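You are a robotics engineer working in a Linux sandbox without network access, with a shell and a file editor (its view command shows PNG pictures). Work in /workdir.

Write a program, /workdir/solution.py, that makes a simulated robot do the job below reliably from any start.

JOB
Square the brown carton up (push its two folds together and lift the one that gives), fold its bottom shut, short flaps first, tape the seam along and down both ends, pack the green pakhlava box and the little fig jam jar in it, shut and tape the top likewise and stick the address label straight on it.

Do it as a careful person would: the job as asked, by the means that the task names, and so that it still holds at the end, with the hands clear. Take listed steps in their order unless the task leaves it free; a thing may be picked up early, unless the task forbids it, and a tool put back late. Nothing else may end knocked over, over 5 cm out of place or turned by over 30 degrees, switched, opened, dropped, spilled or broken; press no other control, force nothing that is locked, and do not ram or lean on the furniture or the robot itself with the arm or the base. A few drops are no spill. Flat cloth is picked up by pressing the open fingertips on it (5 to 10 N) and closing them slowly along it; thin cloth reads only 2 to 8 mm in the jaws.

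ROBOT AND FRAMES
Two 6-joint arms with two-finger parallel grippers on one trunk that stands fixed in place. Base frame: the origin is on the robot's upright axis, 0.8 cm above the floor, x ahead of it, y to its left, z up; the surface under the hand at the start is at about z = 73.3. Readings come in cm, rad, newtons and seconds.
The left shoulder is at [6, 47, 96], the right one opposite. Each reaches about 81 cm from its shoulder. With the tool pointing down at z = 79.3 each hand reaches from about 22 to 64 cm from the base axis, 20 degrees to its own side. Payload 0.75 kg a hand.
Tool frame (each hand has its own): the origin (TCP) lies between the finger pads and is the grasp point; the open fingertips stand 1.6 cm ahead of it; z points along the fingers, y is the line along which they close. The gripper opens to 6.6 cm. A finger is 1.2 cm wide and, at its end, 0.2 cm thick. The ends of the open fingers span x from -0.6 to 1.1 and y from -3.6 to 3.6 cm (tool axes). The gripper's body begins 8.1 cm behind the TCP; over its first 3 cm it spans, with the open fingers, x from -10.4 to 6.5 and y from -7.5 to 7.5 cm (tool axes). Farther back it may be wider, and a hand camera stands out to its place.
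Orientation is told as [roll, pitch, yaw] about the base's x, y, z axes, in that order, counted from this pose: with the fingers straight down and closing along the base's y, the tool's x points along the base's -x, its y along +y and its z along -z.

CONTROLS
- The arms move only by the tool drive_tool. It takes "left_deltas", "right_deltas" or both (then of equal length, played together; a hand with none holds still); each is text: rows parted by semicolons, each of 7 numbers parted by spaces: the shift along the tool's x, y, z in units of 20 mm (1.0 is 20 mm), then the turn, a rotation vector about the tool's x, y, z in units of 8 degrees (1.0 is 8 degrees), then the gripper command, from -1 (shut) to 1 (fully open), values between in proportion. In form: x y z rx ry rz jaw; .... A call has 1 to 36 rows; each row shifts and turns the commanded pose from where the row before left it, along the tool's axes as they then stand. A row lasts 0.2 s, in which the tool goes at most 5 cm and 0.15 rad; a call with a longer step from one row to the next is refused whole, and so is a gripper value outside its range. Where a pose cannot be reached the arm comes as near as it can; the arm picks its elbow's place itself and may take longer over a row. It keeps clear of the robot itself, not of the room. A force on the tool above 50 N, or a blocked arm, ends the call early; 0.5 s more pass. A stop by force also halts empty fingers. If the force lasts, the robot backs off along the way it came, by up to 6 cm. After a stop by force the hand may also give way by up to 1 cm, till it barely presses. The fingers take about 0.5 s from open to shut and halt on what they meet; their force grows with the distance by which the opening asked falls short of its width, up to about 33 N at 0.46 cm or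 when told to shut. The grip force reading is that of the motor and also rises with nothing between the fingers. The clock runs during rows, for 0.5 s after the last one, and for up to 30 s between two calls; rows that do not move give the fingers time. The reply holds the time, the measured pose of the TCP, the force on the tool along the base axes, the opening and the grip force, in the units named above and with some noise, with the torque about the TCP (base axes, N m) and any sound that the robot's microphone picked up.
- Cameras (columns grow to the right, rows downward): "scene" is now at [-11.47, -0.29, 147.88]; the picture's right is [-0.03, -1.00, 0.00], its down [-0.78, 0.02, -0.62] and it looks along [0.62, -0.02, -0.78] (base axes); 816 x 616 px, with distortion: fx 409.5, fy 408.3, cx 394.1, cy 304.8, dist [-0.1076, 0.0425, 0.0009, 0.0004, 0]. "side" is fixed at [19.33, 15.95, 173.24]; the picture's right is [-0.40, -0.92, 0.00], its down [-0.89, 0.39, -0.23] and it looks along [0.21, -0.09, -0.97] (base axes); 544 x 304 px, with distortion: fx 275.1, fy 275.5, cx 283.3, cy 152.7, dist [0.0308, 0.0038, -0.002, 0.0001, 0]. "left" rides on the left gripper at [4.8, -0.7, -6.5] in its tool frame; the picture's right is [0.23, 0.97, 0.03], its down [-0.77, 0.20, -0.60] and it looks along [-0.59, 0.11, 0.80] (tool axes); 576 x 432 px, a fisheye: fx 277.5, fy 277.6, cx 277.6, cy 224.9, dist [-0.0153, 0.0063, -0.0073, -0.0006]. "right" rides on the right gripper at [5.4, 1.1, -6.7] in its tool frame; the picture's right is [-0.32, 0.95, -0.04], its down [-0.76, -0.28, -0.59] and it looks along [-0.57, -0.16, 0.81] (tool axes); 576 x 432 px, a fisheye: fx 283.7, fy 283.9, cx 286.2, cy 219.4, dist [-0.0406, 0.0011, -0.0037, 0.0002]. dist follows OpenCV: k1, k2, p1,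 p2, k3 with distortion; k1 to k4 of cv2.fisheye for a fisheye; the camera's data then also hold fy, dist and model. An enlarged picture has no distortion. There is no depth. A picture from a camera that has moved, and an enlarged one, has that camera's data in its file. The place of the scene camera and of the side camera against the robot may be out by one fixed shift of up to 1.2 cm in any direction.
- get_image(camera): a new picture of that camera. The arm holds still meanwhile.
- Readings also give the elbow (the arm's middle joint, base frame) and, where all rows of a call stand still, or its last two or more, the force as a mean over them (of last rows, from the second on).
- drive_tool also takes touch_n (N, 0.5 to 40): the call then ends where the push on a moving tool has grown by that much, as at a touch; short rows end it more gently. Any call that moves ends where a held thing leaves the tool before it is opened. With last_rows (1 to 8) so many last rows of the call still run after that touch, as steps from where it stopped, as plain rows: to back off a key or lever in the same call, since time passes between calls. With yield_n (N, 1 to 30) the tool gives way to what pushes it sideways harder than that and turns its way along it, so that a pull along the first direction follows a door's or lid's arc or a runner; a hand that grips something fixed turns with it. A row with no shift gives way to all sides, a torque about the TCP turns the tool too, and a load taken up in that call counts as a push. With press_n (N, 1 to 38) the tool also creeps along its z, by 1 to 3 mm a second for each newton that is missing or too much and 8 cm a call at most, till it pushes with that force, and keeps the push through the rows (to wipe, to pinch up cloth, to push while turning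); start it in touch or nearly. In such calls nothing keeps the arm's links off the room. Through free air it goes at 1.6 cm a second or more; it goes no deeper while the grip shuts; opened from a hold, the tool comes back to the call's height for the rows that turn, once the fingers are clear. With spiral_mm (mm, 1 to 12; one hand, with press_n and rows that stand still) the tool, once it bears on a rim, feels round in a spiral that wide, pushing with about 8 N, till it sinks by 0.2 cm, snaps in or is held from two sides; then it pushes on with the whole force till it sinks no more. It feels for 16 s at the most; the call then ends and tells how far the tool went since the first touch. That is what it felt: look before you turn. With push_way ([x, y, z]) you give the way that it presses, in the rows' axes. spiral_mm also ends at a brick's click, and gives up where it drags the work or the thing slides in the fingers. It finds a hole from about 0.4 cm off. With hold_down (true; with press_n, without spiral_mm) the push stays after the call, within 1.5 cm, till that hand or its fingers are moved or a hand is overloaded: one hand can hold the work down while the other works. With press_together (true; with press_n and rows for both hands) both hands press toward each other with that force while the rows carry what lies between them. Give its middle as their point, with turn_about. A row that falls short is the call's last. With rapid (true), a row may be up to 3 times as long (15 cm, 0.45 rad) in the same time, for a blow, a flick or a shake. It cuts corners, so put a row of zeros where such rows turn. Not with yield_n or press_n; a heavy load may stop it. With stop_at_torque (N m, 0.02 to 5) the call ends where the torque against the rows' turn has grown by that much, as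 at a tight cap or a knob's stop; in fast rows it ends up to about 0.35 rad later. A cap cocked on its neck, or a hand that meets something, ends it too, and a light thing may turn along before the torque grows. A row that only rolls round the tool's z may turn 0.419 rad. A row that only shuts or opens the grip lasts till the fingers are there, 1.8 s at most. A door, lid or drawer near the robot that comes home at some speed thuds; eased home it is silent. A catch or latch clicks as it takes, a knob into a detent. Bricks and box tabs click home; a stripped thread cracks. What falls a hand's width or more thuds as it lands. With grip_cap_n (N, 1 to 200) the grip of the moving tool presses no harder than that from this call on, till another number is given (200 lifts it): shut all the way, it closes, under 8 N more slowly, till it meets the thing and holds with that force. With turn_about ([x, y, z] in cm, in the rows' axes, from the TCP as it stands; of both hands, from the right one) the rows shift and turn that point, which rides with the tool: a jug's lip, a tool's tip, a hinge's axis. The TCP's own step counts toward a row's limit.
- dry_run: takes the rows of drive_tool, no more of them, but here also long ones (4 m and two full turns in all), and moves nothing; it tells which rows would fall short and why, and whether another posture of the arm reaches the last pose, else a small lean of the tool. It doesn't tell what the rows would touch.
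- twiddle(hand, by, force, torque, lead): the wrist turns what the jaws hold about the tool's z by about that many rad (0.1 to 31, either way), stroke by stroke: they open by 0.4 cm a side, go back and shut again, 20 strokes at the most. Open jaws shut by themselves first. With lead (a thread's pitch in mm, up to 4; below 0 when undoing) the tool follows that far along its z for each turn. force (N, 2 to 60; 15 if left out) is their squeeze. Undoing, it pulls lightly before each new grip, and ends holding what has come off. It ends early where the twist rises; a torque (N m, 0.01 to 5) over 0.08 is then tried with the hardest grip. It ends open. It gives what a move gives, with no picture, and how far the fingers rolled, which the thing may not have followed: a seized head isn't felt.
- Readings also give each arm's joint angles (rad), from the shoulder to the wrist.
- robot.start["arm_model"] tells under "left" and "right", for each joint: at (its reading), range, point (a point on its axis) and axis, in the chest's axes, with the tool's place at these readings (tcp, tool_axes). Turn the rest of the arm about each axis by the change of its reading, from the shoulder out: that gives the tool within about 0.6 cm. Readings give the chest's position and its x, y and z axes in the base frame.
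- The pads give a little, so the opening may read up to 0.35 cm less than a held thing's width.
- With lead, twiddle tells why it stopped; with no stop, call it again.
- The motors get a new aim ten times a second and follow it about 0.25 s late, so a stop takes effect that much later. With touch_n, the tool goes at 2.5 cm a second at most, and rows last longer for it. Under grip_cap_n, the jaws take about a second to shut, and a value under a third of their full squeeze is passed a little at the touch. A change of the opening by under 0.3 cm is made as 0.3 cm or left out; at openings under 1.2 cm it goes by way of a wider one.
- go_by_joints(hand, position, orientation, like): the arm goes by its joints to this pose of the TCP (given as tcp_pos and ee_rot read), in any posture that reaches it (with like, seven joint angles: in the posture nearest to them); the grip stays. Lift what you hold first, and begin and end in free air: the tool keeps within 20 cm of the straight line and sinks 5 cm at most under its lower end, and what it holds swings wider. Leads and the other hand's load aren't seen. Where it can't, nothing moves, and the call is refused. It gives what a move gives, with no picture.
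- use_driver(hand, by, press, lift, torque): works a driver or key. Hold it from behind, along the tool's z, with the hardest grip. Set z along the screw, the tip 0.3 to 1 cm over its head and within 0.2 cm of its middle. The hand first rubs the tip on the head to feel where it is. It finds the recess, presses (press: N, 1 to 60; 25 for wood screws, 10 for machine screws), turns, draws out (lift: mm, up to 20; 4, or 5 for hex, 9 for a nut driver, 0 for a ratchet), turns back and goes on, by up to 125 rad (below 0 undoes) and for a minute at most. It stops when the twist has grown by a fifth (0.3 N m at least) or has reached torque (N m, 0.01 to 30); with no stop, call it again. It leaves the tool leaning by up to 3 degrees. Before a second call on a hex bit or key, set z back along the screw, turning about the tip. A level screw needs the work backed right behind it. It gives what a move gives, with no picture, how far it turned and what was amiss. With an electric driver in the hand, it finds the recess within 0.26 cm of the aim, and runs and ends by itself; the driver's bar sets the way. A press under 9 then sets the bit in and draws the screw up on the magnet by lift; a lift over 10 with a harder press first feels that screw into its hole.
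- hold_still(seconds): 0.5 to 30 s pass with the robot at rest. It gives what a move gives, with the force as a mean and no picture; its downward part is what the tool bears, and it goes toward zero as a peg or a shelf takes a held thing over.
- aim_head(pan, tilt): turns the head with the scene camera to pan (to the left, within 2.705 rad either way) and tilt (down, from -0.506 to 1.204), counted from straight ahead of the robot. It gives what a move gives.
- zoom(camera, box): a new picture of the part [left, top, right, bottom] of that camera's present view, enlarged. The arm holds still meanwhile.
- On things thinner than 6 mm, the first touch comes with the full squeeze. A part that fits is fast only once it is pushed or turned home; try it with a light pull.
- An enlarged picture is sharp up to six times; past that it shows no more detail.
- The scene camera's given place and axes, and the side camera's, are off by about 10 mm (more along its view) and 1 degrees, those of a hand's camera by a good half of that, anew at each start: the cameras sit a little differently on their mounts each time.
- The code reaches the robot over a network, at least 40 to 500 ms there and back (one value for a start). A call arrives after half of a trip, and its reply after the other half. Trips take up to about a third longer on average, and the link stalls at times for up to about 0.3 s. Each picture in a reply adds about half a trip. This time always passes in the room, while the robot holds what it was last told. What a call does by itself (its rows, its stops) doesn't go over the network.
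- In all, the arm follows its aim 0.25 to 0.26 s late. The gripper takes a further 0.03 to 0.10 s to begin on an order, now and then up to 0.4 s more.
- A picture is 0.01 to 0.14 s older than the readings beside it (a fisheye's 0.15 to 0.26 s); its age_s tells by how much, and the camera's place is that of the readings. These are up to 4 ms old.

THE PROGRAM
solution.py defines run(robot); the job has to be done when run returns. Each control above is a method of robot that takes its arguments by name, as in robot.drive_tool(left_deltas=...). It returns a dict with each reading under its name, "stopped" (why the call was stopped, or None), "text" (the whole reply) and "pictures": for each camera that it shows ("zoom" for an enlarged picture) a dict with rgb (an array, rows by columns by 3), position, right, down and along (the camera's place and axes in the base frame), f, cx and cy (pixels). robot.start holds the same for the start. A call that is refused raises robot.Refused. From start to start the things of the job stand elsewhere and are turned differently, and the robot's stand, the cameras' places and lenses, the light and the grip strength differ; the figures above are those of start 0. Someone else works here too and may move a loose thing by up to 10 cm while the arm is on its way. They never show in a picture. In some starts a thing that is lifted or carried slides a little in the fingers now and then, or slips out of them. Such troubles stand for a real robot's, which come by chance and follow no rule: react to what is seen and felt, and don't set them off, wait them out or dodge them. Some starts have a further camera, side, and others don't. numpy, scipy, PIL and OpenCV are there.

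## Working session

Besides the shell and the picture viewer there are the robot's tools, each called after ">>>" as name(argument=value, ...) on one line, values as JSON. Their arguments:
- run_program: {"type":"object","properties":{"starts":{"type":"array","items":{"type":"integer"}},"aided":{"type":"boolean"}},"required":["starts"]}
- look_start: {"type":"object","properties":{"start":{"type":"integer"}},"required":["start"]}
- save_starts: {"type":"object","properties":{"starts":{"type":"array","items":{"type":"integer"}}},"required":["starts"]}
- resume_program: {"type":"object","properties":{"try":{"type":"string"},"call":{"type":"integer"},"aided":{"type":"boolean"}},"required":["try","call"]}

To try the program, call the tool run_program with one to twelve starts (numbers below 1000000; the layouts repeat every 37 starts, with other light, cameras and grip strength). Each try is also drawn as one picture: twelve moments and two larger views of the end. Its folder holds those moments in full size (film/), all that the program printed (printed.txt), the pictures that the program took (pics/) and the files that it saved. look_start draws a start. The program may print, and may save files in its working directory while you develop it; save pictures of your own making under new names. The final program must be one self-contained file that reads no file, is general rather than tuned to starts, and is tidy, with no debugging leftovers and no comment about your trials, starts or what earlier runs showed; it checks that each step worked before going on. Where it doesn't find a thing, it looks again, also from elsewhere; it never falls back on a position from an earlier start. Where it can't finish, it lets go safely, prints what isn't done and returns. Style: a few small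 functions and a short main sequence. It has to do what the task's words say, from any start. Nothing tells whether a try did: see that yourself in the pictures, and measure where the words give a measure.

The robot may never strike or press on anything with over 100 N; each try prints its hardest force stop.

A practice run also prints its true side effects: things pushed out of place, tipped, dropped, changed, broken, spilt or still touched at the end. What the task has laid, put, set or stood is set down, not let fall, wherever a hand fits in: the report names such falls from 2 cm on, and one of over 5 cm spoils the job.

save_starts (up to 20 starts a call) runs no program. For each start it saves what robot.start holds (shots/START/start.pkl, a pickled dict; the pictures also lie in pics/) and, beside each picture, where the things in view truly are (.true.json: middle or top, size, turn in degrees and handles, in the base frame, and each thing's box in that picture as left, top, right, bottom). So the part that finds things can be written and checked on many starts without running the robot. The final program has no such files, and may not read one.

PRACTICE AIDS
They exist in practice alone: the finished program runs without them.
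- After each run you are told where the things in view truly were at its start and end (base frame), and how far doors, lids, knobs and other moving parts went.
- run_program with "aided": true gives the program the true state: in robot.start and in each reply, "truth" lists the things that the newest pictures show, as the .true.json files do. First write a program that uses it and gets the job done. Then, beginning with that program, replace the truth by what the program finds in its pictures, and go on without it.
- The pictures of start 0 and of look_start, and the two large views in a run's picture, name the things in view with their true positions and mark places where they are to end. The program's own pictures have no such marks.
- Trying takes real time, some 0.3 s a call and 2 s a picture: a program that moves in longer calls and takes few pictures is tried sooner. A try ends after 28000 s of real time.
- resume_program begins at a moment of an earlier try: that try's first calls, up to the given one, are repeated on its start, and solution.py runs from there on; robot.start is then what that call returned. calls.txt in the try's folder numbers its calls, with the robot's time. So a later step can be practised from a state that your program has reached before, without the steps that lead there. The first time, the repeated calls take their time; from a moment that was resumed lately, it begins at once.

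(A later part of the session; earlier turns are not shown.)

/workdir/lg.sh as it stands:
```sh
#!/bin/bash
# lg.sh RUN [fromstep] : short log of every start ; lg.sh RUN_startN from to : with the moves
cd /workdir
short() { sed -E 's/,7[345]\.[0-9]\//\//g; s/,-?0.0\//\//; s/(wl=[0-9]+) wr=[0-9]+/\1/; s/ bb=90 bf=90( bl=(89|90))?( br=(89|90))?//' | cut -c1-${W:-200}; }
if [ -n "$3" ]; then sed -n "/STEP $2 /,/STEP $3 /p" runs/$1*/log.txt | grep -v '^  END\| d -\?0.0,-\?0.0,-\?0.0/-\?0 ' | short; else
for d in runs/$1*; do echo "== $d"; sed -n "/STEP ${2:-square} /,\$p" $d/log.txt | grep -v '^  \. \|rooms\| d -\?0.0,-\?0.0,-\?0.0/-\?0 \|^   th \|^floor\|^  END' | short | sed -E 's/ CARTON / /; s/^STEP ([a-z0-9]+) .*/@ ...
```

```bash
cd /workdir && cat dev/tp2.py | head -30; python3 dev/tp2.py 105; W=150 ./lg.sh 105_start38 btape t2 | grep -v "SEE\|rooms\|travel\|settle" | head -80
```

```text
exec(open('/workdir/dev/ds.py').read())
ims=[]
for run in sys.argv[1:]:
  for d in sorted(glob.glob('/workdir/runs/'+run+'*')):
    rs=[r for r in recs(d) if r['kind']=='tape']
    for r in rs:
        if r['cam']!='scene': continue
    # all pictures taken in check_tape: the zoom right after a carton find in a tape step
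    log=open(d+'/log.txt').read().split('\n'); R=recs(d); last=None
    for i,l in enumerate(log):
        w=l.split()
        if len(w)>2 and w[1]=='SEE' and w[2]=='carton': last=int(w[0])
        if l.startswith('  TAPE -8'):
            r=[r for r in R if r['n']==last][-1]; j=jobof(r); j.carton=r['result'][1]; p=pic(r)
            top=rectify(p,j.rim@shift(z=.3),2*END,11,14); end=rectify(p,j.rim@shift(-END,0,-4.5)@spin(Y,-90),9.6,11,14)
            im=np.ascontiguousarray(np.hstack([end,top])); cv2.putText(im,d.split('start')[1]+' '+r['step'],(2,14),0,.5,(255,255,0),1); ims.append(im)
show(ims,3)
STEP btape 149 t=408
  . 154 take_gun:1244 r e=0.0,0.1,0.0 r0 F=-5,0,3 w5.5
  . 155 grip:424 r e=0.0,-0.1,-0.0 r1 F=-7,0,3 w2.2
  gun: grip -2.5,-1.8,1.4 dip 43 true 0.8,0.4,0.4
  gun: grip -3.5,-1.8,1.0 dip 40 true -0.2,0.2,-0.1
  . 164 lay_tape:1300 l e=-0.2,0.6,-0.4 r2 F=-1,2,29 w6.5
  . 165 roll:1286 l e=-0.3,0.6,-0.4 r2 F=-5,6,28 w6.5 r e=-0.3,0.2,-0.4 r1 F=14,0,-2 w2.2
    roller 12.0,-0.4,-4.5 q 16,7,91,21,48,-29
  . 166 roll:1286 l e=-0.3,0.6,-0.4 r2 F=-6,11,28 w6.5 r e=-0.8,1.1,-0.5 r2 F=5,-3,-10 w2.4 heard: rip, rip
    roller 10.3,-0.4,-1.5 q 18,6,86,19,53,-24
  . 167 roll:1286 l e=-0.3,0.5,-0.3 r2 F=-1,-0,28 w6.5 r e=-0.4,0.5,-0.8 r2 F=-4,-6,-2 w2.4 heard: rip
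    roller 2.6,-0.4,0.5 q 45,3,86,-20,55,11
  . 168 lay_tape:1305 l e=-0.1,0.6,-0.7 r2 F=-10,12,19 w5.2
  . 169 roll:1286 l e=-0.0,0.4,-0.8 r1 F=-5,9,19 w5.2 r e=-1.1,1.0,-1.0 r5 F=-0,4,-2 w2.3 heard: snap
    roller -13.2,0.1,-2.1 q 86,43,50,-65,91,32
  . 170 roll:1286 l e=-0.1,0.3,-0.7 r2 F=-5,8,18 w5.2 r e=1.6,-0.7,0.1 r3 F=-0,-15,-4 w2.3
    roller -11.5,0.1,-2.4 q 89,52,49,-74,94,29
  . 171 roll:1286 l e=-0.1,0.3,-0.8 r2 F=5,-3,19 w5.3 r e=1.4,-0.8,0.1 r3 F=-0,-5,-1 w2.3
    roller -11.5,-0.1,-4.3 q 88,53,50,-73,93,30
  . 172 roll:1286 l e=-0.0,0.4,-0.8 r2 F=5,-2,18 w5.3 r e=1.5,-1.2,-0.2 r3 F=2,20,-4 w2.3
    roller -10.7,-0.2,-4.4 q 81,37,59,-57,84,34
  . 173 roll:1286 l e=-0.1,0.3,-0.8 r2 F=-2,5,18 w5.3 r e=1.2,-1.2,-0.2 r3 F=2,19,-3 w2.3
    roller -10.8,-0.4,-4.3 q 78,30,65,-52,79,36
  . 174 roll:1286 l e=-0.1,0.3,-0.8 r2 F=-2,4,18 w5.3 r e=0.9,-1.1,-0.0 r3 F=1,17,-2 w2.4
    roller -10.9,-0.5,-4.3 q 74,23,72,-47,72,37
  . 175 roll:1286 l e=-0.0,0.3,-0.7 r2 F=-1,5,18 w5.2 r e=-0.1,0.1,0.0 r1 F=-4,-14,-9 w2.2
    roller -22.7,-0.0,-2.7 q 77,26,60,-37,73,40
  . 176 roll:1286 l e=-0.0,0.3,-0.7 r2 F=-0,4,19 w5.2 r e=-0.1,0.1,-0.3 r0 F=6,15,0 w2.2
    roller -25.5,0.0,-1.1 q 73,19,66,-27,64,41
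  . 177 roll:1286 l e=-0.0,0.3,-0.7 r2 F=-1,4,19 w5.2 r e=-0.1,0.1,-0.2 r1 F=8,12,2 w2.2
    roller -0.6,-0.1,7.0 q 55,7,70,-29,70,14
  . 178 lay_tape:1315 l e=-0.0,-0.2,-0.2 r0 F=11,-9,-0 w5.0
  . 180 set_down:1256 r e=0.1,0.1,0.2 r0 F=1,0,1 w2.2
  . 181 grip:424 r e=0.0,0.0,0.1 r0 F=2,1,3 w5.0
  . 182 rise:974 r e=-0.2,-0.0,-0.1 r0 F=9,0,-3 w5.0
  TAPE -8 -0.01 -1,-1,-0 False
RETRY the tape does not cover the seam
  . 188 rise:974 l e=-0.0,-0.3,0.2 r0 F=2,0,-5 w5.0
  . 189 rise:974 r e=-0.0,0.1,-0.2 r0 F=1,-0,-5 w6.5
  . 194 take_gun:1244 r e=-0.0,0.2,0.1 r0 F=-7,-1,4 w5.6
  . 195 grip:424 r e=0.1,0.0,-0.0 r0 F=-5,0,2 w2.2
  gun: grip -2.5,-1.8,1.4 dip 43 true 0.6,0.4,0.4
  gun: grip -3.5,-1.8,0.9 dip 40 true -0.3,0.2,-0.0
  . 204 lay_tape:1300 l e=-0.5,0.5,-0.5 r2 F=-0,3,29 w6.5
  . 205 roll:1286 l e=-0.4,0.5,-0.4 r2 F=-3,4,28 w6.5 r e=-0.2,-0.1,-0.4 r1 F=12,-0,-2 w2.2
    roller 12.3,-0.5,-4.4 q 16,5,93,19,46,-26
  . 206 roll:1286 l e=-0.4,0.5,-0.5 r2 F=-6,8,27 w6.5 r e=-0.7,0.9,-0.4 r2 F=4,-3,-10 w2.4 heard: rip, rip
    roller 10.7,-0.4,-1.4 q 17,4,87,17,52,-22
  . 207 roll:1286 l e=-0.4,0.5,-0.4 r2 F=-4,7,26 w6.5 r e=-0.6,0.5,-0.5 r2 F=-5,-6,-2 w2.3 heard: rip, rip
    roller 2.6,-0.5,0.8 q 46,2,87,-22,56,14
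  . 208 lay_tape:1305 l e=-0.0,0.6,-0.7 r2 F=-9,12,19 w5.2
  . 209 roll:1286 l e=0.1,0.4,-0.7 r1 F=1,2,18 w5.2 r e=-1.2,1.0,-0.4 r4 F=-0,-6,0 w2.3 heard: rip, snap
    roller -12.7,-0.0,-1.0 q 86,43,50,-66,91,31
  . 210 roll:1286 l e=0.1,0.3,-0.7 r2 F=-5,6,16 w5.2 r e=0.8,-0.5,0.4 r2 F=-1,3,-1 w2.3
    roller -12.0,-0.0,-2.1 q 89,50,50,-75,93,30
  . 211 roll:1286 l e=0.1,0.3,-0.7 r2 F=5,-2,17 w5.2 r e=0.7,-0.5,-0.0 r2 F=-2,1,-1 w2.3
    roller -11.9,-0.4,-4.2 q 89,53,49,-73,93,30
  . 212 roll:1286 l e=0.1,0.3,-0.7 r2 F=5,-2,18 w5.2 r e=0.9,-0.9,-0.5 r3 F=0,13,-6 w2.3
    roller -11.1,-0.5,-4.5 q 81,39,54,-57,87,34
  . 213 roll:1286 l e=0.1,0.3,-0.7 r2 F=5,-2,18 w5.2 r e=0.8,-1.1,-0.1 r3 F=0,20,-2 w2.4
    roller -10.9,-0.5,-4.1 q 78,31,62,-52,81,36
  . 214 roll:1286 l e=0.1,0.3,-0.8 r2 F=-2,2,16 w5.2 r e=0.4,-0.9,-0.1 r3 F=1,20,-1 w2.4
    roller -11.1,-0.6,-4.2 q 75,24,69,-47,74,38
  . 215 roll:1286 l e=-0.0,0.2,-0.7 r2 F=-7,9,16 w5.2 r e=-0.2,0.1,-0.1 r1 F=-3,-14,-8 w2.3
    roller -22.5,-0.2,-2.6 q 77,27,57,-37,75,41
  . 216 roll:1286 l e=-0.0,0.2,-0.7 r2 F=-7,9,16 w5.2 r e=-0.2,0.2,-0.3 r1 F=3,14,0 w2.3
    roller -25.5,-0.1,-0.8 q 73,21,63,-27,66,42
  . 217 roll:1286 l e=-0.0,0.2,-0.7 r2 F=-8,8,16 w5.2 r e=-0.1,0.1,-0.2 r1 F=8,12,2 w2.3
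    roller -0.5,-0.0,7.2 q 56,7,69,-30,71,16
  . 218 lay_tape:1315 l e=-0.0,-0.0,0.1 r0 F=13,-8,-0 w5.0
  . 220 set_down:1256 r e=-0.2,0.0,0.0 r0 F=0,0,1 w2.2
  . 221 grip:424 r e=-0.1,0.1,-0.1 r0 F=4,0,2 w5.0
  . 222 rise:974 r e=-0.1,0.1,-0.1 r0 F=8,1,-4 w5.0
  TAPE -8 -0.01 -1,-1,-0 False
RETRY the tape does not cover the seam
  . 228 rise:974 l e=-0.1,-0.1,0.2 r0 F=1,-0,-4 w5.0
  . 229 rise:974 r e=-0.2,0.1,0.1 r0 F=0,0,-6 w6.5
  . 234 take_gun:1244 r e=-0.3,0.2,0.1 r0 F=-7,-0,3 w5.6
  . 235 grip:424 r e=-0.2,0.1,0.1 r1 F=-8,0,3 w2.2
  gun: grip -2.5,-1.8,1.4 dip 42 true 0.9,0.3,0.3
```

View /workdir/m.png

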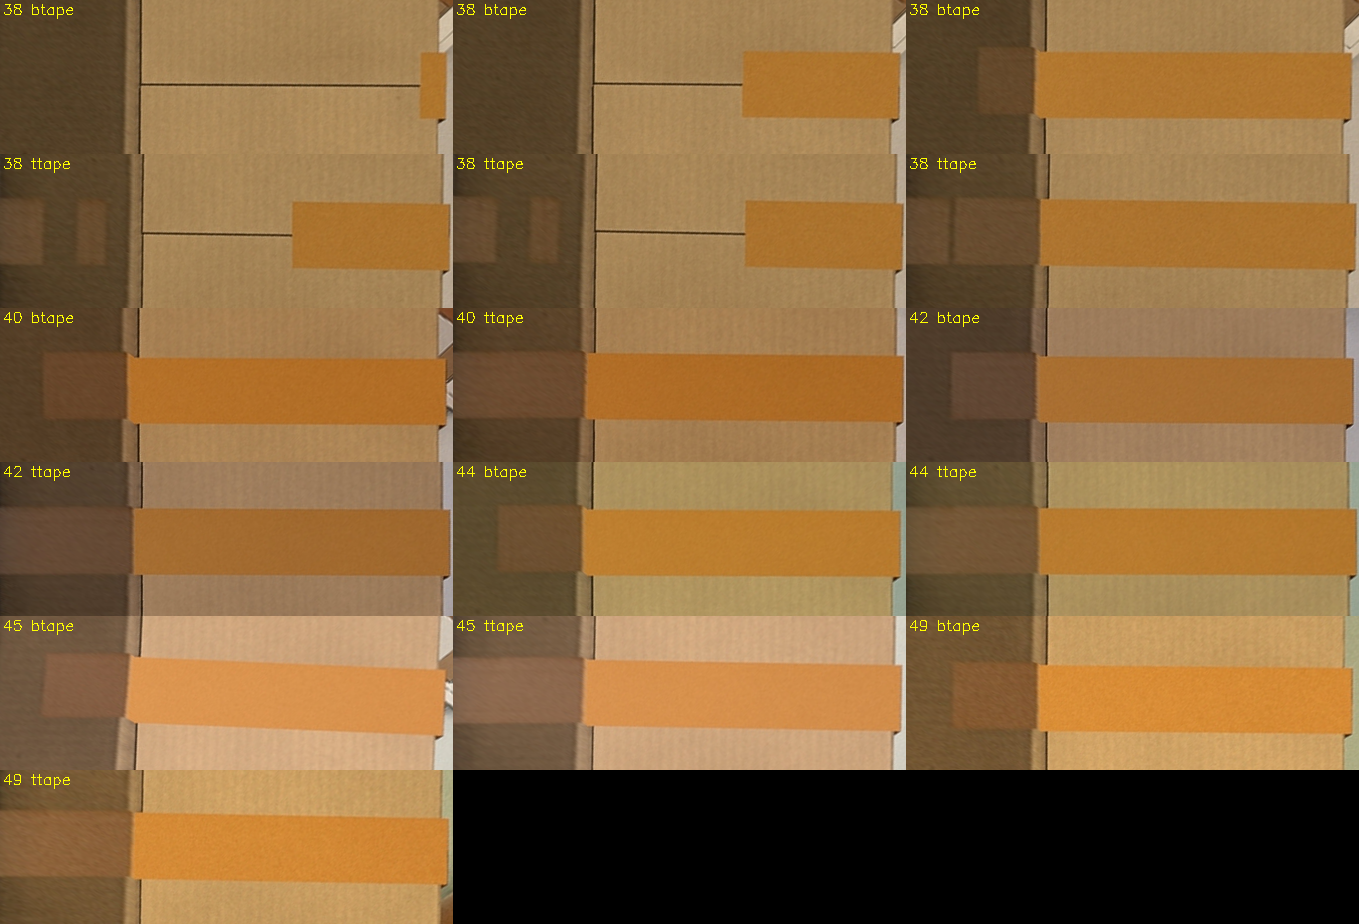

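```bash
cd /workdir && wc -l src/*.py && cat src/e_steps.py
```

```text
  189 src/a_geometry.py
  241 src/b_arms.py
   86 src/c_things.py
  308 src/d_vision.py
  693 src/e_steps.py
  135 src/z_dev.py
 1652 total
# ------------------------------------------------------------------ where the hands go, in the things' own frames
# k is 1 for the left hand or the far side and -1 for the right hand or the near side.

DOWN = np.array([0, 0, -1])
AJAR = 3.5
POISED = 95  # the lean of the end walls at which a push from above just holds them against their spring
SHOWN_POSES = [(20, 11, 106, 120, 5, 20), (18, 7, 112, 95, 45, 10), (25, 5, 107, 40, 0, 70), (31, 8, 93, 20, 0, 25),
               (41, 14, 89, 90, 30, 15), (39, 7, 89, 100, 50, 45), (32, 6, 89, 105, 55, 20), (27, 11, 91, 145, 65, 25)]
GUN_GRIP = aim(-3.2, -1.8, 1, 0, 75, 180)
LABEL_SEAT, LABEL_PINCH = spot(0, 2.4, CARD, -90), spot(-2.2, -4.4, 0, 60)  # the pinch's x points to the far corner
SEATS = {BOX: shift(-3.5, 0, 2 * CARD), JAR: shift(7, 0, 2 * CARD)}


def inward(k, x, y, z, dip):
    return aim(x, y, z, 90 - 90 * k, dip)


def padded_tip(k, x, y, z, dip):
    """The lower fingertip of an open hand, which meets the work with its pad and so does not slip."""
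    return aim(x, y, z, 90 - 90 * k, dip, -90 * k) @ shift(y=-k * AJAR / 2)


def above(poses, height):
    """The poses, led by one that much over the first."""
    poses = np.reshape(poses, (-1, 4, 4))
    return np.concatenate([shift(z=height) @ poses[:1], poses])


def pair(frame, poses_of, jaw=None):
    return {hand: Way(frame @ poses_of(k), jaw) for hand, k in SIDES.items()}


def at_fold(k, x, z, dip=None):
    """The left hand meets its fold with the upper corner of its fingertips, the right one with a pad."""
    dip = 66 + 4 * k if dip is None else dip
    return aim(x, 0, z, 0, dip) @ shift(0.5) if k > 0 else padded_tip(k, x, 0, z, dip)


def on_tube(k, angle):
    """A hand on top of the lying carton, whose end walls lean at that angle."""
    return inward(k, SHORT * cos(angle) - 7 * k + 0.3, 0, SHORT * sin(angle) + 1.1, 47)


def at_end_wall(k, yaw, turned, gap=0):
    """Shut fingertips on an end wall; only a nearly level hand touches it with its pads."""
    return aim(-k * (END + gap), 0, 0, 90 - 90 * k - np.clip(yaw + 77, -17, 17), 11, k * (45 - turned))


def at_short_flap(k, angle):
    return padded_tip(k, k * (6 * sin(angle) - END), -1.5 * k, 6 * cos(angle) - 0.2, 52)


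def at_long_flap(k, angle):
    return inward(k, -5.5 - k / 2, k * (SIDE + 0.2 - 5.8 * sin(angle)), 0.6 + 5.8 * cos(angle), 50)


def inside_long_flap(k, angle):
    return inward(k, -4.5, k * (SHORT / 2 - 0.2 - 5.8 * sin(angle)), 5.8 * cos(angle), 54)


def pinching_long_flap(k, angle, back=0):
    return shift(0, k * SHORT / 2) @ spin(X, k * np.asarray(angle)) @ aim(-7.8, k * CARD / 2, 4.8, 0, 22) @ shift(z=-np.asarray(back))


def on_short_flaps(y):
    """The way of the open right hand down to where it has a finger on each short flap."""
    return shift([-0.5, -5.8, -5.8], y, [11.5, 4.8, -1]) @ spin(X, 11) @ aim(0, 0, 0, 180, 67, 90) @ shift(y=-3.6)


ON_SEAM, BESIDE_SEAM = aim(-7, 0, 0.6, 0, 44), aim(-6.5, 5.2, 0.6, -42, 40, -65) @ shift(y=2.5)
# The roller's way, from the rim: x, z, the gun's forward lean, and the push along x and z.
TAPE_START = [(17, 2, -15, 0, 0), (14.8, -4.1, -32, 0, 0), (12.6, -4.1, -32, -4, 0)]
TAPE_UP = [(12.6, -4.1, -32, -7, 0)] * 2 + [(12.6, -1.2, -32, -7, 0)]
TAPE_ON = [(12.6, -0.2, -32, -6.5, 0), (12.2, 1, -30, -5, -1), (10.5, 1.3, -24, -2, -8), (4, 1.3, -15, -2, -8)]
TAPE_ALONG = [(3, 1.3, -13, -2, -8), (-9.5, 1.3, 24, -2, -8), (-11, 0.3, 30, -2, -5), (-14.2, -0.3, 35, -1, -3),
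              (-14, -1.7, 38, 0, 0), (-12.6, -1.7, 40, 4.5, -1)]
TAPE_DOWN = [(-12.6, -2, 40, 6, -1), (-12.6, -3.7, 39, 6, -1)]
TAPE_CUT = [(-12.6, -3.8, 14, 5, 0), (-12.6, -3.8, 6, 6, 0), (-12.6, -3.8, -2, 7, 0), (-22, -2, -15, 0, 0), (-25, 0, -28, 0, 0)]
TAPE_OFF = [(-15.5, -3, 0, 0, 0), (-15.5, 6, -20, 0, 0), (0, 8, -10, 0, 0)]


def gun_at(stations):
    x, z, lean = np.transpose(stations)[:3]
    return shift(x, 0, z) @ spin(X, 90) @ spin(Z, lean - 60) @ inv(ROLLER)


def on_label(x, y, height):
    return shift(*place(LABEL_SEAT)) @ aim(x, y, np.add(height, 0.2), 130, 65)


def item_grip(name, size):
    return aim(0.3, 0, size[Z] - 1.7, 0, 87) if name == BOX else aim(0.5, 0, size[Z] - 1.7, 0, 63)


# ------------------------------------------------------------------ choosing among places


def room(hand, frames, poses, blocks=(), jaw=0):
    """For each frame, the least reach or clearance that the hand has to spare at the poses in it."""
    poses = frames[:, None] @ poses
    reach = postures(hand, poses)[1].max(0)
    return (np.minimum(reach, clearance(balls_at(poses, hand_balls(jaw)), blocks)) if blocks else reach).min(1)


def roomiest(*rooms):
    return np.exp(-np.array(rooms)).sum(0).argmin()


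def tumbling(hand, frames):
    """For each of the carton's frames, the hand's lowest poses in turning it over."""
    return frames[:, None] @ shift(z=SIDE - 0.5) @ at_end_wall(SIDES[hand], yaw_of(frames)[:, None], *grid((0, 90), (0, 2.5)))


def tumbling_room(hand, frames, blocks):
    return room(hand, shift()[None], tumbling(hand, frames), [PLATFORM, *blocks])


def best_drift(job):
    """How far the carton should slide to the right as it opens, for both hands to get at it afterward."""
    drifts, blocks = np.arange(0, 13), job.blocks(*job.things)
    tubes = job.flat @ shift(drifts - SHORT / 2)
    return drifts[roomiest(*(tumbling_room(hand, tubes, blocks) for hand in HANDS), 7 - drifts / 4,
                           room(LEFT, tubes, [*at_fold(1, -END, [1, 3.5], np.array([70, 36])), on_tube(1, POISED)], blocks))]


def choose_spots(job):
    """Finds where the carton can stand so that both hands manage every step, and where to pack it."""
    x, y, yaw, nearer = grid(np.arange(34, 47, 1.5), np.arange(-24, -3, 2), np.arange(-68, -49, 3), np.arange(0, 15, 2))
    spots, items = spot(x, y, job.table, yaw), job.blocks(BOX, JAR, LABEL)
    packs = spots @ shift(-nearer)
    rooms = [place(inv(job.edge) @ spots)[:, X] - 7, place(inv(job.edge) @ packs)[:, X] - 3]
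    for stance in (BOTTOM_UP, TOP_UP):
        rims = spots @ shift(z=MIDDLE_HEIGHT[stance] + WALL / 2)
        rooms += [room(LEFT, rims, [BESIDE_SEAM, shift(z=4) @ at_long_flap(1, 10), at_short_flap(1, 110)]),
                  room(RIGHT, rims, [shift(z=1) @ at_short_flap(-1, -20), at_long_flap(-1, 20)]) + 1,
                  room(RIGHT, rims, gun_at(TAPE_ALONG[3:]) @ GUN_GRIP) - 3, room(RIGHT, rims, gun_at(TAPE_DOWN) @ GUN_GRIP, [PLATFORM])]
    outline = np.array([(a * END, b * SIDE, 3, 0) for a, b in zip(*grid((-1, -0.5, 0.5, 1), (-1, -0.5, 0, 0.5, 1)))])
    rooms += [tumbling_room(LEFT, spots, items), tumbling_room(RIGHT, spots, []),
              tumbling_room(RIGHT, spots, job.blocks(GUN)) + 3, clearance(balls_at(spots, outline), job.blocks(GUN)),
              clearance(balls_at(packs, outline), [PLATFORM, *items]), 7 - nearer / 3,
              room(LEFT, packs, [SEATS[name] @ item_grip(name, job.things[name].size) for name in (BOX, JAR)])]
    best = roomiest(*rooms)
    job.work_spot, job.pack_spot = spots[best], packs[best]


# ------------------------------------------------------------------ the steps


def rise(job, height, *hands, back=0):
    job.arms.glide({hand: Way(shift(z=height) @ job.arms[hand].at @ shift(z=-back)) for hand in hands or HANDS}, speed=10)


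def close_in(job, name, ways_for):
    """Takes the hands to the start of their ways at a thing, following it if it has been moved meanwhile."""
    frame = find(job, name)
    for _ in range(4):
        ways = ways_for(frame)
        job.travel(ways)
        before, reached, frame = frame, [arm.joints for arm in job.arms.values()], find(job, name)
        change = difference(frame, before)
        if norm(change[:3]) < 1.2 and norm(change[3:]) < 6:
            if not np.allclose(reached, [arm.joints for arm in job.arms.values()]):
                job.travel(ways)
            return {hand: way._replace(poses=frame @ inv(before) @ way.poses) for hand, way in ways.items()}
    raise Trouble(f"the {name} does not stay in its place")


def calibrate(job):
    """Finds from pictures of the fingertips how the camera truly sits and what the joints' readings are out by."""
    def unpack(errors):
        camera, *zeros = np.split(errors * np.array([1.5] * 6 + [1, 0.15, 0.15, 2.5, 2.5, 2.5] * 2), 3)
        return moved(np.eye(4), camera), dict(zip(HANDS, zeros))

    def misses(errors):
        mount, zeros = unpack(errors)
        pixels = np.ravel([project(picture._replace(frame=picture.frame @ mount), place(links(hand, joints + zeros[hand])[2] @ shift(*tip))) - pixel
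                           for picture, hand, joints, tip, pixel in sightings])
        return np.concatenate([pixels / (16 + pixels ** 2) ** 0.25, errors])

    sightings = []
    for x, y, z, bearing, dip, roll in SHOWN_POSES:
        job.travel(pair(shift(0, 4 * (job.failures % 3) - 10), lambda k: aim(x, k * y, z, -k * bearing, dip, k * roll), WIDE_OPEN))
        for hand, arm in job.arms.items():
            picture = look(job, place(arm.at), 14)
            sightings += [(picture, hand, arm.measured, *seen) for seen in see_fingertips(picture, arm, 170)]
    fit = least_squares(misses, np.zeros(18))
    if (abs(fit.fun[:-18]) < 2).sum() < 32:
        raise Trouble("the fingertips were not seen well enough")
    job.mount, zeros = unpack(fit.x)
    for hand, arm in job.arms.items():
        arm.zeros = zeros[hand]


def get_ready(job):
    job.arms.call("aim_head", pan=-0.1, tilt=0.9)
    job.lens = job.robot.get_image(camera="scene")["pictures"]["scene"]
    job.limits = [Block(shift(), (300, 300, job.table + 10)), Block(shift(90), (62, 300, 115))]
    job.park()
    calibrate(job)


def feel_table(job):
    """Lowers the left hand beside the flat carton until the table holds it up."""
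    beside = job.carton @ at_fold(1, -FOLD - 2, 0.35)
    job.travel({LEFT: Way(above(beside, 8), 0)})
    for height in np.arange(2, -3, -0.6):
        job.arms.move(LEFT, shift(z=height) @ beside, push=6 * DOWN, speed=4)
        reached = place(job.arms[LEFT].at - beside)[Z]
        if reached > height:
            job.table += reached
            return rise(job, 8, LEFT)
    raise Trouble("the table is not to be felt")


def survey(job):
    """Finds the table and the things on it, and plans where to work."""
    job.park()
    find_table(job)
    job.carton = spot(45, -10, job.table, -80)
    for name, y, yaw in ((BOX, 25, 0), (JAR, 25, 0), (LABEL, 25, -90), (GUN, -45, 0)):  # where to begin looking
        job.things[name] = Block(spot(45, y, job.table, yaw), np.array(SIZES[name]))
        find(job, name, 0.12)
    behind = shift(*place(find(job, CARTON))) @ shift(23, 12)
    job.limits = [Block(behind @ spin(Y, 35) @ shift(15), (30, 56, 34))]  # the leaflet leans there
    feel_table(job)
    job.park()
    for name in (CARTON, *SIZES):
        find(job, name, 0.08)
    choose_spots(job)


def open_carton(job):
    """Pushes the flat carton's folds together and lifts the one that gives, until the walls are past upright."""
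    def contact(hand):
        return place(inv(flat) @ arms[hand].at @ (shift(-0.5) if hand == LEFT else shift(y=-arms[hand].opening / 2)))

    def at_lifted_fold(foot, angles, dip):
        return flat @ at_fold(-1, foot + LONG + SHORT * cos(angles), floor[RIGHT][Z] + CARD + hover + trim + SHORT * sin(angles), dip)

    def open_to(angles, forces, speed):
        foot = floor[LEFT][X] + np.interp(angles, [62, 66], [0, drift])
        diagonal = np.column_stack([LONG + SHORT * cos(angles), np.zeros(len(angles)), SHORT * sin(angles)])
        push = diagonal @ flat[:3, :3].T * (forces / norm(diagonal, axis=1))[:, None]
        height = np.interp(angles, [60, 62, 80, POISED], [0, 0.6, 0.8, 3.2])
        left = flat @ at_fold(1, foot - height / 4, floor[LEFT][Z] + height, np.interp(angles, [66, POISED], [70, 36]))
        right = at_lifted_fold(foot, angles, np.interp(angles, [25, 60], [62, 50]))
        arms.glide({LEFT: Way(left, np.interp(angles, [60, 64], [0, 3]), push * (0.9, 0.9, 0) + np.outer(np.less(angles, 60), 5 * DOWN)),
                    RIGHT: Way(right, AJAR, np.outer(np.interp(angles, [80, 92], [0, 18]), DOWN) - push)}, speed)
        return norm(contact(RIGHT) - contact(LEFT))

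    arms, trim, hover = job.arms, 0, (0, 0.15, -0.15, 0.3, 0)[job.failures]
    ways = close_in(job, CARTON, lambda _: {
        hand: Way(job.flat @ at_fold(k, -k * (FOLD + 1), [8, 1.2, 0.2 + 0.15 * k]), AJAR * (k < 0), np.outer([0, 0, 6], DOWN))
        for hand, k in SIDES.items()})
    flat, drift = job.flat, best_drift(job) + 1
    if job.angle < 9:
        arms.glide(ways, speed=4)
        floor, angle = {hand: contact(hand) for hand in HANDS}, 30
        arms.move(RIGHT, flat @ at_fold(-1, [FOLD + 1, floor[LEFT][X] + 2 * FOLD], floor[RIGHT][Z] + 0.8 + hover), speed=3)
        for force in (7, 15):
            open_to([2, 2], [force - 4, force], 3)
            trim -= 0.7 * (place(arms[RIGHT].at - arms[RIGHT].pose)[Z] + trim)
        squeezed, opened = open_to([7], [15], 1.5), open_to([15, 25], [15, 15], 3)
        if not 0.35 < squeezed - opened < 1.8 or opened < 34.5:
            open_to([2], [8], 6)
            raise Trouble("the carton did not open")
    else:  # the fold is up already: one finger presses it down to where the other meets it
        arms.glide({LEFT: ways[LEFT]}, speed=4)
        floor, angle = {LEFT: contact(LEFT), RIGHT: contact(LEFT) + 0.3 * DOWN}, min(0.85 * job.angle, 58)
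        onto_fold = {RIGHT: Way(above(at_lifted_fold(floor[LEFT][X] + np.array([2.7, -0.6]), angle, 84), 4))}
        job.travel(onto_fold)
        arms.glide(onto_fold, speed=4)
    angles = np.linspace(angle, 60, 5)
    open_to(angles, np.interp(angles, [25, 37, 60], [15, 8, 3]), 6)
    open_to([62, 66, 80, 92, POISED], [3, 3, 3, 2, 1.5], 6)
    lag = sum(k * place(arms[hand].pose - arms[hand].at) @ flat[:3, X] for hand, k in SIDES.items())
    open_to([POISED + 4 * np.clip(lag, -0.5, 1.2)], 1.5, 3)
    job.carton, job.angle = flat @ shift(contact(LEFT)[X] + END + 0.3), 90


def bend_past_square(job):
    """The left hand holds the carton up while the right one moves from the fold onto it, to lean it the other way."""
    arms, tube = job.arms, job.carton
    arms.move(LEFT, tube @ [*at_fold(1, [-END - 2, -END - 6], [4.5, 19], 38), *above(on_tube(1, POISED), 3)],
              push=np.outer([0, 0, 0, 14], DOWN), speed=12)
    arms.move(RIGHT, [arms[RIGHT].at @ shift(z=-5), *tube @ above(on_tube(-1, POISED), 3)], AJAR + 1.5, np.outer([0, 0, 5], DOWN))
    arms.glide({LEFT: Way(arms[LEFT].pose @ shift(z=[0, 0, -9]), push=np.outer([10, 4, 0], DOWN)), RIGHT: Way(arms[RIGHT].pose, push=14 * DOWN)})
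    arms.move(RIGHT, tube @ on_tube(-1, [112, 124, 135]), push=np.outer([12, 9, 6], DOWN), speed=6)
    arms.wait(15)
    arms.move(RIGHT, tube @ on_tube(-1, [124, 112, 100, 90]), speed=4)
< truncated lines 299-366 >
...(z=1) @ at_short_flap(k, -20), at_short_flap(k, -5)]))
    arms.insist(pair(rim, lambda k: at_short_flap(k, np.array([12, 30, 50, 70, 90, 112, 112]))))
    arms.wait(6)
    arms.glide(pair(rim, lambda k: [at_short_flap(k, 85), at_short_flap(k, 50), shift(-3 * k, 0, 7) @ at_short_flap(k, 45)]))
    confirm_flaps(job, SHORT_FLAPS, 70)


def crease_long_flap(job, k):
    """The left hand turns a long flap in by its edge; for the first, the right hand holds the short flaps down."""
    def to_flap(_):
        ways = {LEFT: Way(job.rim @ pinching_long_flap(k, [rest, rest, 35, 75], [6, 0, 0, 0]), 5)}
        return {RIGHT: Way(job.rim @ on_short_flaps(np.interp(rest, [-15, 0], [0, 1.2])), WIDE_OPEN), **ways} if k > 0 else ways

    def let_go(angle):
        arms.move(LEFT, rim @ pinching_long_flap(k, angle, [0, 0, 0, 7]), [0, 2, 2, 2])

    arms, index = job.arms, 2 if k > 0 else 3
    rest = job.upper_flaps[index]
    if job.failures and k > 0:
        fold_short_flaps(job)
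    ways, rim = close_in(job, CARTON, to_flap), job.rim
    if k > 0:
        arms.glide({RIGHT: ways[RIGHT]}, speed=7)
    arms.move(LEFT, ways[LEFT].poses[:2])
    arms.grip(LEFT, 0)
    arms.move(LEFT, rim @ pinching_long_flap(k, np.linspace(rest, 35, 6)), speed=4)
    jammed = norm(difference(arms[LEFT].pose, arms[LEFT].at)[3:]) > 4
    if jammed:
        let_go(rest)
    if k > 0:
        arms.move(RIGHT, ways[RIGHT].poses[1::-1])
    if jammed:
        raise Trouble("a long flap jammed on the short ones")
    arms.move(LEFT, rim @ pinching_long_flap(k, [45, 55, 65, 75]), speed=4)
    arms.wait(4)
    arms.move(LEFT, rim @ pinching_long_flap(k, 60))
    let_go(45)
    job.angle, job.upper_flaps[SHORT_FLAPS] = 90, 88
    confirm_flaps(job, index, 40)


def shut_long_flaps(job):
    """Presses both long flaps flat at once."""
    arms = job.arms
    close_in(job, CARTON, lambda _: pair(job.rim, lambda k: above(at_long_flap(k, np.array([15, 90])), 3), 0))
    rim = job.rim
    arms.glide(pair(rim, lambda k: at_long_flap(k, 20)))
    arms.insist(pair(rim, lambda k: at_long_flap(k, np.array([45, 60, 75, 88, 88]))))
    arms.wait(6)
    gap = max(place(arm.at - rim)[Z] for arm in arms.values())
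    arms.glide(pair(rim, lambda k: [at_long_flap(k, 55), inward(k, -5.5 - 2.5 * k, 3 * k, 8, 50)]), speed=7)
    job.upper_flaps[LONG_FLAPS] = 52
    arms.move(RIGHT, rim @ inward(-1, END + 3, 0, 12, 50), speed=17)
    if gap > 2.5:
        raise Trouble("the long flaps did not go flat")


def take_gun(job):
    arms = job.arms
    if not arms[RIGHT].load.name:
        ways = close_in(job, GUN, lambda gun: {RIGHT: Way(gun @ GUN_GRIP @ shift(z=[-9, 0]), 5.5)})
        job.gun_home = job.gun_home or job.things[GUN]
        arms.glide(ways, speed=7)
        if not 1.5 < arms.grip(RIGHT, 0) < 3:
            raise Trouble("the fingers missed the tape gun's handle")
        arms[RIGHT].load = Load(GUN, job.things.pop(GUN), GUN_GRIP, 0.55, GUN_BALLS, ROLLER)
        job.travel({RIGHT: Way(moved(arms[RIGHT].pose, [0, 0, 19, 0, -55, 0]))})  # held flat, it would droop in the fingers


def set_down(job, hand, frame):
    """Puts what the hand holds back on the table."""
    arms, load = job.arms, job.arms[hand].load
    poses = above(shift(z=0.2) @ frame @ (GUN_GRIP if load.name == GUN else load.grip), 10)
    job.travel({hand: Way(poses)})
    arms.move(hand, poses)
    arms[hand].load, job.things[load.name] = NO_LOAD, load.thing._replace(frame=frame)
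    arms.grip(hand, min(arms[hand].opening + 2.8, WIDE_OPEN))
    rise(job, 0, hand, back=10)


def lay_gun(job, frame):
    take_gun(job)
    set_down(job, RIGHT, frame)
    offset = difference(find(job, GUN), frame)
    if norm(offset[:3]) > 3 or norm(offset[3:]) > 18:
        raise Trouble("the tape gun did not come to lie in its place")


def make_room(job):
    """Lays the tape gun aside if it is in the right hand's way."""
    def spare(aside):
        return clearance(balls, [part._replace(frame=shift(y=-aside) @ gun @ part.frame) for part in GUN_PARTS]).min()

    gun = job.things.get(GUN, job.gun_home).frame
    poses = [*job.carton @ at_fold(-1, [FOLD + 1.5, FOLD - 2], 0), *tumbling(RIGHT, job.work_spot[None])[0]]
    balls = balls_at(np.array(poses), hand_balls(AJAR))
    if spare(0) < 1:
        lay_gun(job, shift(y=-next((aside for aside in range(2, 15) if spare(aside) > 1.8), 15)) @ gun)


def lay_tape(job):
    """Up the right end wall, along the seam and down the left end wall, where the blade cuts it."""
    def roll(stations, speed=4):
        push = np.array(stations)[:, 3:] @ seam[:3, [X, Z]].T
        arms.glide({RIGHT: Way(seam @ gun_at(stations) @ arm.load.grip, push=push),
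                    LEFT: Way([arms[LEFT].pose] * len(push), push=18 * DOWN - push * (0.5, 0.5, 0))}, speed)
        snaps.append("snap" in arms.report)
        return place(inv(seam) @ arm.at @ arm.nose)[[X, Z]] - stations[-1][:2]  # how far off the carton keeps the roller

    def to_seam(_):
        return {RIGHT: Way(job.rim @ gun_at(TAPE_START + TAPE_ON + TAPE_ALONG) @ arm.load.grip),
                LEFT: Way(job.rim @ above(ON_SEAM, 7), WIDE_OPEN)}

    arms, arm, snaps = job.arms, job.arms[RIGHT], []
    close_in(job, CARTON, to_seam)
    for slide, droop in ((0, 50), (2.5, 20)):
        find_gun_in_hand(job, slide, droop)
        job.travel(to_seam(job.carton))
    arms.move(LEFT, job.rim @ above(ON_SEAM, 6), push=np.outer([0, 18], DOWN), speed=6)
    seam = job.rim @ shift(y=(0, 0, 0.8, -0.8, 0)[job.failures])
    seam = seam @ shift(0.7 * roll(TAPE_START, 3)[0])
    roll(TAPE_UP, 3)
    seam = seam @ shift(z=roll(TAPE_ON)[1])
    arms.move(LEFT, job.rim @ [shift(-3, 0, 5) @ ON_SEAM, shift(-2, 1.5, 5.5) @ BESIDE_SEAM, BESIDE_SEAM], 5, np.outer([0, 0, 18], DOWN))
    job.upper_flaps[:] = 90
    roll(TAPE_ALONG)
    roll(TAPE_DOWN, 1.5)
    in_one_piece = not any(snaps[2:])
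    for station in TAPE_CUT:
        roll([station])
        if snaps[-1]:
            break
    roll(TAPE_OFF, 6)
    arms.move(LEFT, job.rim @ shift([-2, -5], [1.5, 3], 5.5) @ BESIDE_SEAM)
    return in_one_piece


def tape_seam(job):
    if not job.arms[RIGHT].load.name:
        fetch_back(job)
    take_gun(job)
    in_one_piece = lay_tape(job)
    attempt(job, lay_gun, (job.gun_home if job.stance == TOP_UP else job.arms[RIGHT].load.thing).frame)
    check_tape(job)
    if not in_one_piece:
        raise Trouble("the tape tore on the way")


def spread_long_flaps(job):
    """Bends the long top flaps outward to make way for the hand."""
    arms = job.arms
    arms.glide(close_in(job, CARTON, lambda _: pair(job.rim, lambda k: above(inside_long_flap(k, 20), 6), 0)))
    arms.insist(pair(job.rim, lambda k: inside_long_flap(k, np.array([-10, -20, -30, -38]))))
    arms.wait(4)
    arms.glide(pair(job.rim, lambda k: above(inside_long_flap(k, 0), 6)[::-1]))
    job.upper_flaps[LONG_FLAPS] = -17
    job.park()


def slide_to(job, goal):
    """Pushes the carton along its length with the open fingers of one hand, which also turn it as wanted."""
    distance = place(inv(find(job, CARTON)) @ goal)[X]
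    if abs(distance) > 1.5:
        hand, other = HANDS if distance > 0 else HANDS[::-1]
        k = SIDES[hand]
        poses = inward(k, -k * (END + np.array([3.4, 1.9, 0.4, 3.4])), 0, [14, 7, 7, 14], 46)
        job.park(other)
        close_in(job, CARTON, lambda carton: {hand: Way(carton @ poses, WIDE_OPEN)})
        end = goal @ shift(y=place(inv(goal) @ job.carton)[Y])
        job.arms.move(hand, np.array([job.carton, job.carton, end, end]) @ poses, speed=6)
        job.carton = end


def take_item(job, name):
    """One finger goes down beside the thing and feels up to it; then the hand rights itself and the other passes it."""
    def to_item(frame):
        width, grip = job.things[name].size[Y], item_grip(name, job.things[name].size)
        turn, side = grid((0, 180) if name == BOX else np.arange(0, 360, 15), (-1, 1))
        finger = shift(y=side * WIDE_OPEN / 2)[:, None]
        gaps, tilts = np.array([1.2, 1.2, 0, 0, (WIDE_OPEN - width) / 2]), np.array([22, 22, 22, 0, 0])
        pivots = shift(0, side[:, None] * (width / 2 + gaps), place(grip)[Z] + np.array([3.7, 0, 0, 0, 0]))
        poses = frame @ spin(Z, turn)[:, None] @ pivots @ spin(X, -side[:, None] * tilts) @ shift(z=-place(grip)[Z]) @ inv(finger) @ grip
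        others = [PLATFORM, *BODY, *job.blocks(CARTON, *set(job.things) - {name})]
        twist = abs(postures(LEFT, poses[:, -1])[0][0][:, [3, 5]]).sum(1)
        best = roomiest(*(room(LEFT, poses[:, i], shift(), others, WIDE_OPEN) for i in range(5)), 4 - twist / 40)
        return {LEFT: Way(poses[best], WIDE_OPEN)}

    arms = job.arms
    arms.glide(close_in(job, name, to_item), speed=5)
    size = job.things[name].size
    if abs(arms.grip(LEFT, 0, 6 if name == BOX else 20) - size[Y]) > 0.9:
        raise Trouble(f"the fingers missed the {name}")
    balls = np.array([(x * (size[X] - size[Y]) / 2, 0, size[Z] / 2, 3.3) for x in (-1, 0, 1)])
    arms[LEFT].load = Load(name, job.things.pop(name), item_grip(name, size), 0.15, balls)
    rise(job, 9, LEFT)


def put_in(job, name):
    arms, thing = job.arms, job.arms[LEFT].load.thing
    lead = np.array([1, 1, 0.8, 0, 0]) * (2 if name == BOX else -1.5)
    poses = shift(lead, 0, [21, 14, 8, 4.5, 0]) @ SEATS[name] @ spin(Y, [-16, -11, -5, 0, 0]) @ item_grip(name, thing.size)
    ways = close_in(job, CARTON, lambda carton: {LEFT: Way(carton @ poses)})
    arms.glide(ways, speed=6)
    arms[LEFT].load, job.things[name] = NO_LOAD, thing
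    arms.grip(LEFT, WIDE_OPEN)
    arms.move(LEFT, ways[LEFT].poses[::-1])


def pack(job, name):
    if not job.arms[LEFT].load.name and not (job.failures and is_packed(job, name)):
        take_item(job, name)
    if job.arms[LEFT].load.name:
        put_in(job, name)
    if not is_packed(job, name):
        raise Trouble(f"the {name} does not show in the carton")
    del job.things[name]


def take_label(job):
    """Pinches the label where it overhangs its feeder and draws it off."""
    def to_label(label):
        grips = LABEL_PINCH @ aim(0, 0, 0, np.arange(-30, 1, 5), 22, -90)
        best = roomiest(room(LEFT, label @ grips, shift(z=[0, -4]), [PLATFORM, *BODY, *job.blocks(CARTON)], 3),
                        room(LEFT, label @ drawn[1] @ grips, shift(), BODY),
                        room(LEFT, job.rim @ LABEL_SEAT @ grips, shift()), np.linspace(5, 3, len(grips)))
        back = shift(*-4 * grips[best, :2, Z])
        return {LEFT: Way(label @ shift(y=0.3 * job.failures) @ above([back, shift()], 5) @ grips[best], 3)}

    arms, drawn = job.arms, shift(0, [-2.5, -5, -2], [0.8, 5, 15])
    ways = close_in(job, LABEL, to_label)
    label = job.things[LABEL]
    grip = inv(label.frame) @ ways[LEFT].poses[-1]
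    arms.glide(ways, speed=6)
    arms.grip(LEFT, 0)
    arms.move(LEFT, label.frame @ drawn @ grip, speed=5)
    if not feeder_is_bare(job):
        raise Trouble("the fingers missed the label")
    arms[LEFT].load = Load(LABEL, label, grip, 0, np.array([(0, 0, -1, 4), (0, 2, -3, 4)]))


def lay_label(job):
    """The label's end hangs down, so it is laid on backward, trailing. The right hand tacks it before the left one lets go."""
    arms = job.arms
    laying = (LABEL_SEAT @ LABEL_PINCH @ shift([4, 2.5, 0.8, 0], 0, [9, 4.5, 1.8, 0.4]) @ spin(Y, [-18, -14, -6, 0])
              @ inv(LABEL_PINCH) @ arms[LEFT].load.grip)
    close_in(job, CARTON, lambda _: {LEFT: Way(job.rim @ laying), RIGHT: Way(job.rim @ on_label(16, 0, 8), 3)})
    arms.move(LEFT, job.rim @ laying, speed=3)
    arms.move(RIGHT, job.rim @ on_label(2.5, 0.5, [4.5, 0]), push=np.outer([0, 6], DOWN))
    arms.move(LEFT, job.rim @ shift(z=0.5) @ laying[-1] @ shift(z=[0, 0, 0, 0, -7]), 1.3, speed=3)
    arms[LEFT].load = NO_LOAD


def press_label(job):
    """Dabs the label down all over, as wiping would drag the carton along."""
    xs, ys, heights = grid((3.2, 0, -3.2), (1.6, -1.6), (2, 0, 0, 2))
    rise(job, 5, back=3)
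    job.park(LEFT)
    job.arms.glide(close_in(job, CARTON, lambda _: {RIGHT: Way(job.rim @ on_label(xs, ys, heights), 3, np.outer(heights == 0, 5 * DOWN))}), 5)
    job.park()
    check_label(job, LABEL_SEAT)


# ------------------------------------------------------------------ the job


def back_off(job):
    """After a mishap: takes note of what has slipped out, and frees the hands from the work."""
    for hand, arm in job.arms.items():
        if arm.load.mass and arm.opening < 1:
            job.things[arm.load.name], arm.load = arm.load.thing, NO_LOAD
        if not arm.load.name and arm.opening > arm.jaw + 0.15:
            with suppress(Trouble):
                job.arms.grip(hand, min(arm.opening + 2, WIDE_OPEN))
    for hand in HANDS:
        with suppress(Trouble):
            rise(job, 5, hand, back=5)


def attempt(job, step, *arguments):
    """Does the step, and again where it goes wrong."""
    troubles = []
    for job.failures in range(5):
        try:
            return step(job, *arguments)
        except (Trouble, job.robot.Refused) as trouble:
            troubles.append(trouble)
            back_off(job)
    raise Trouble(troubles[0])


def give_up(job):
    """Puts back what the hands hold and takes them clear."""
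    for hand, arm in job.arms.items():
        with suppress(Trouble, job.robot.Refused):
            if arm.load.name:
                set_down(job, hand, arm.load.thing.frame)
            job.park(hand)


def shutting(end):
    return [(f"fold the {end}'s short flaps", fold_short_flaps),
            (f"crease the {end}'s far flap", crease_long_flap, 1),
            (f"crease the {end}'s near flap", crease_long_flap, -1),
            (f"press the {end} shut", shut_long_flaps),
            (f"tape the {end}", tape_seam)]


STEPS = [("match the camera to the arms", get_ready),
         ("find the things", survey),
         ("make room for the right hand", make_room),
         ("square the carton up", square_up),
         ("stand it bottom up", turn_to, BOTTOM_UP),
         *shutting("bottom"),
         ("lay it on its side", turn_to, TOP_NEAR),
         ("stand it upright", turn_to, TOP_UP),
         ("slide it toward the goods", lambda job: slide_to(job, job.pack_spot)),
         ("open it wide", spread_long_flaps),
         (f"pack the {BOX}", pack, BOX),
         (f"pack the {JAR}", pack, JAR),
         ("slide it back", lambda job: slide_to(job, job.work_spot)),
         *shutting("top"),
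         ("take the label", take_label),
         ("lay it on the carton", lay_label),
         ("press it down", press_label)]


def run(robot):
    job = Job(robot)
    for done, (_, *step) in enumerate(STEPS):
        try:
            attempt(job, *step)
        except Trouble as trouble:
            give_up(job)
            print(f"Stopped: {trouble}. Not done: {'; '.join(name for name, *_ in STEPS[done:])}.")
            return
    print("The carton is packed, taped at both ends and labelled.")
```

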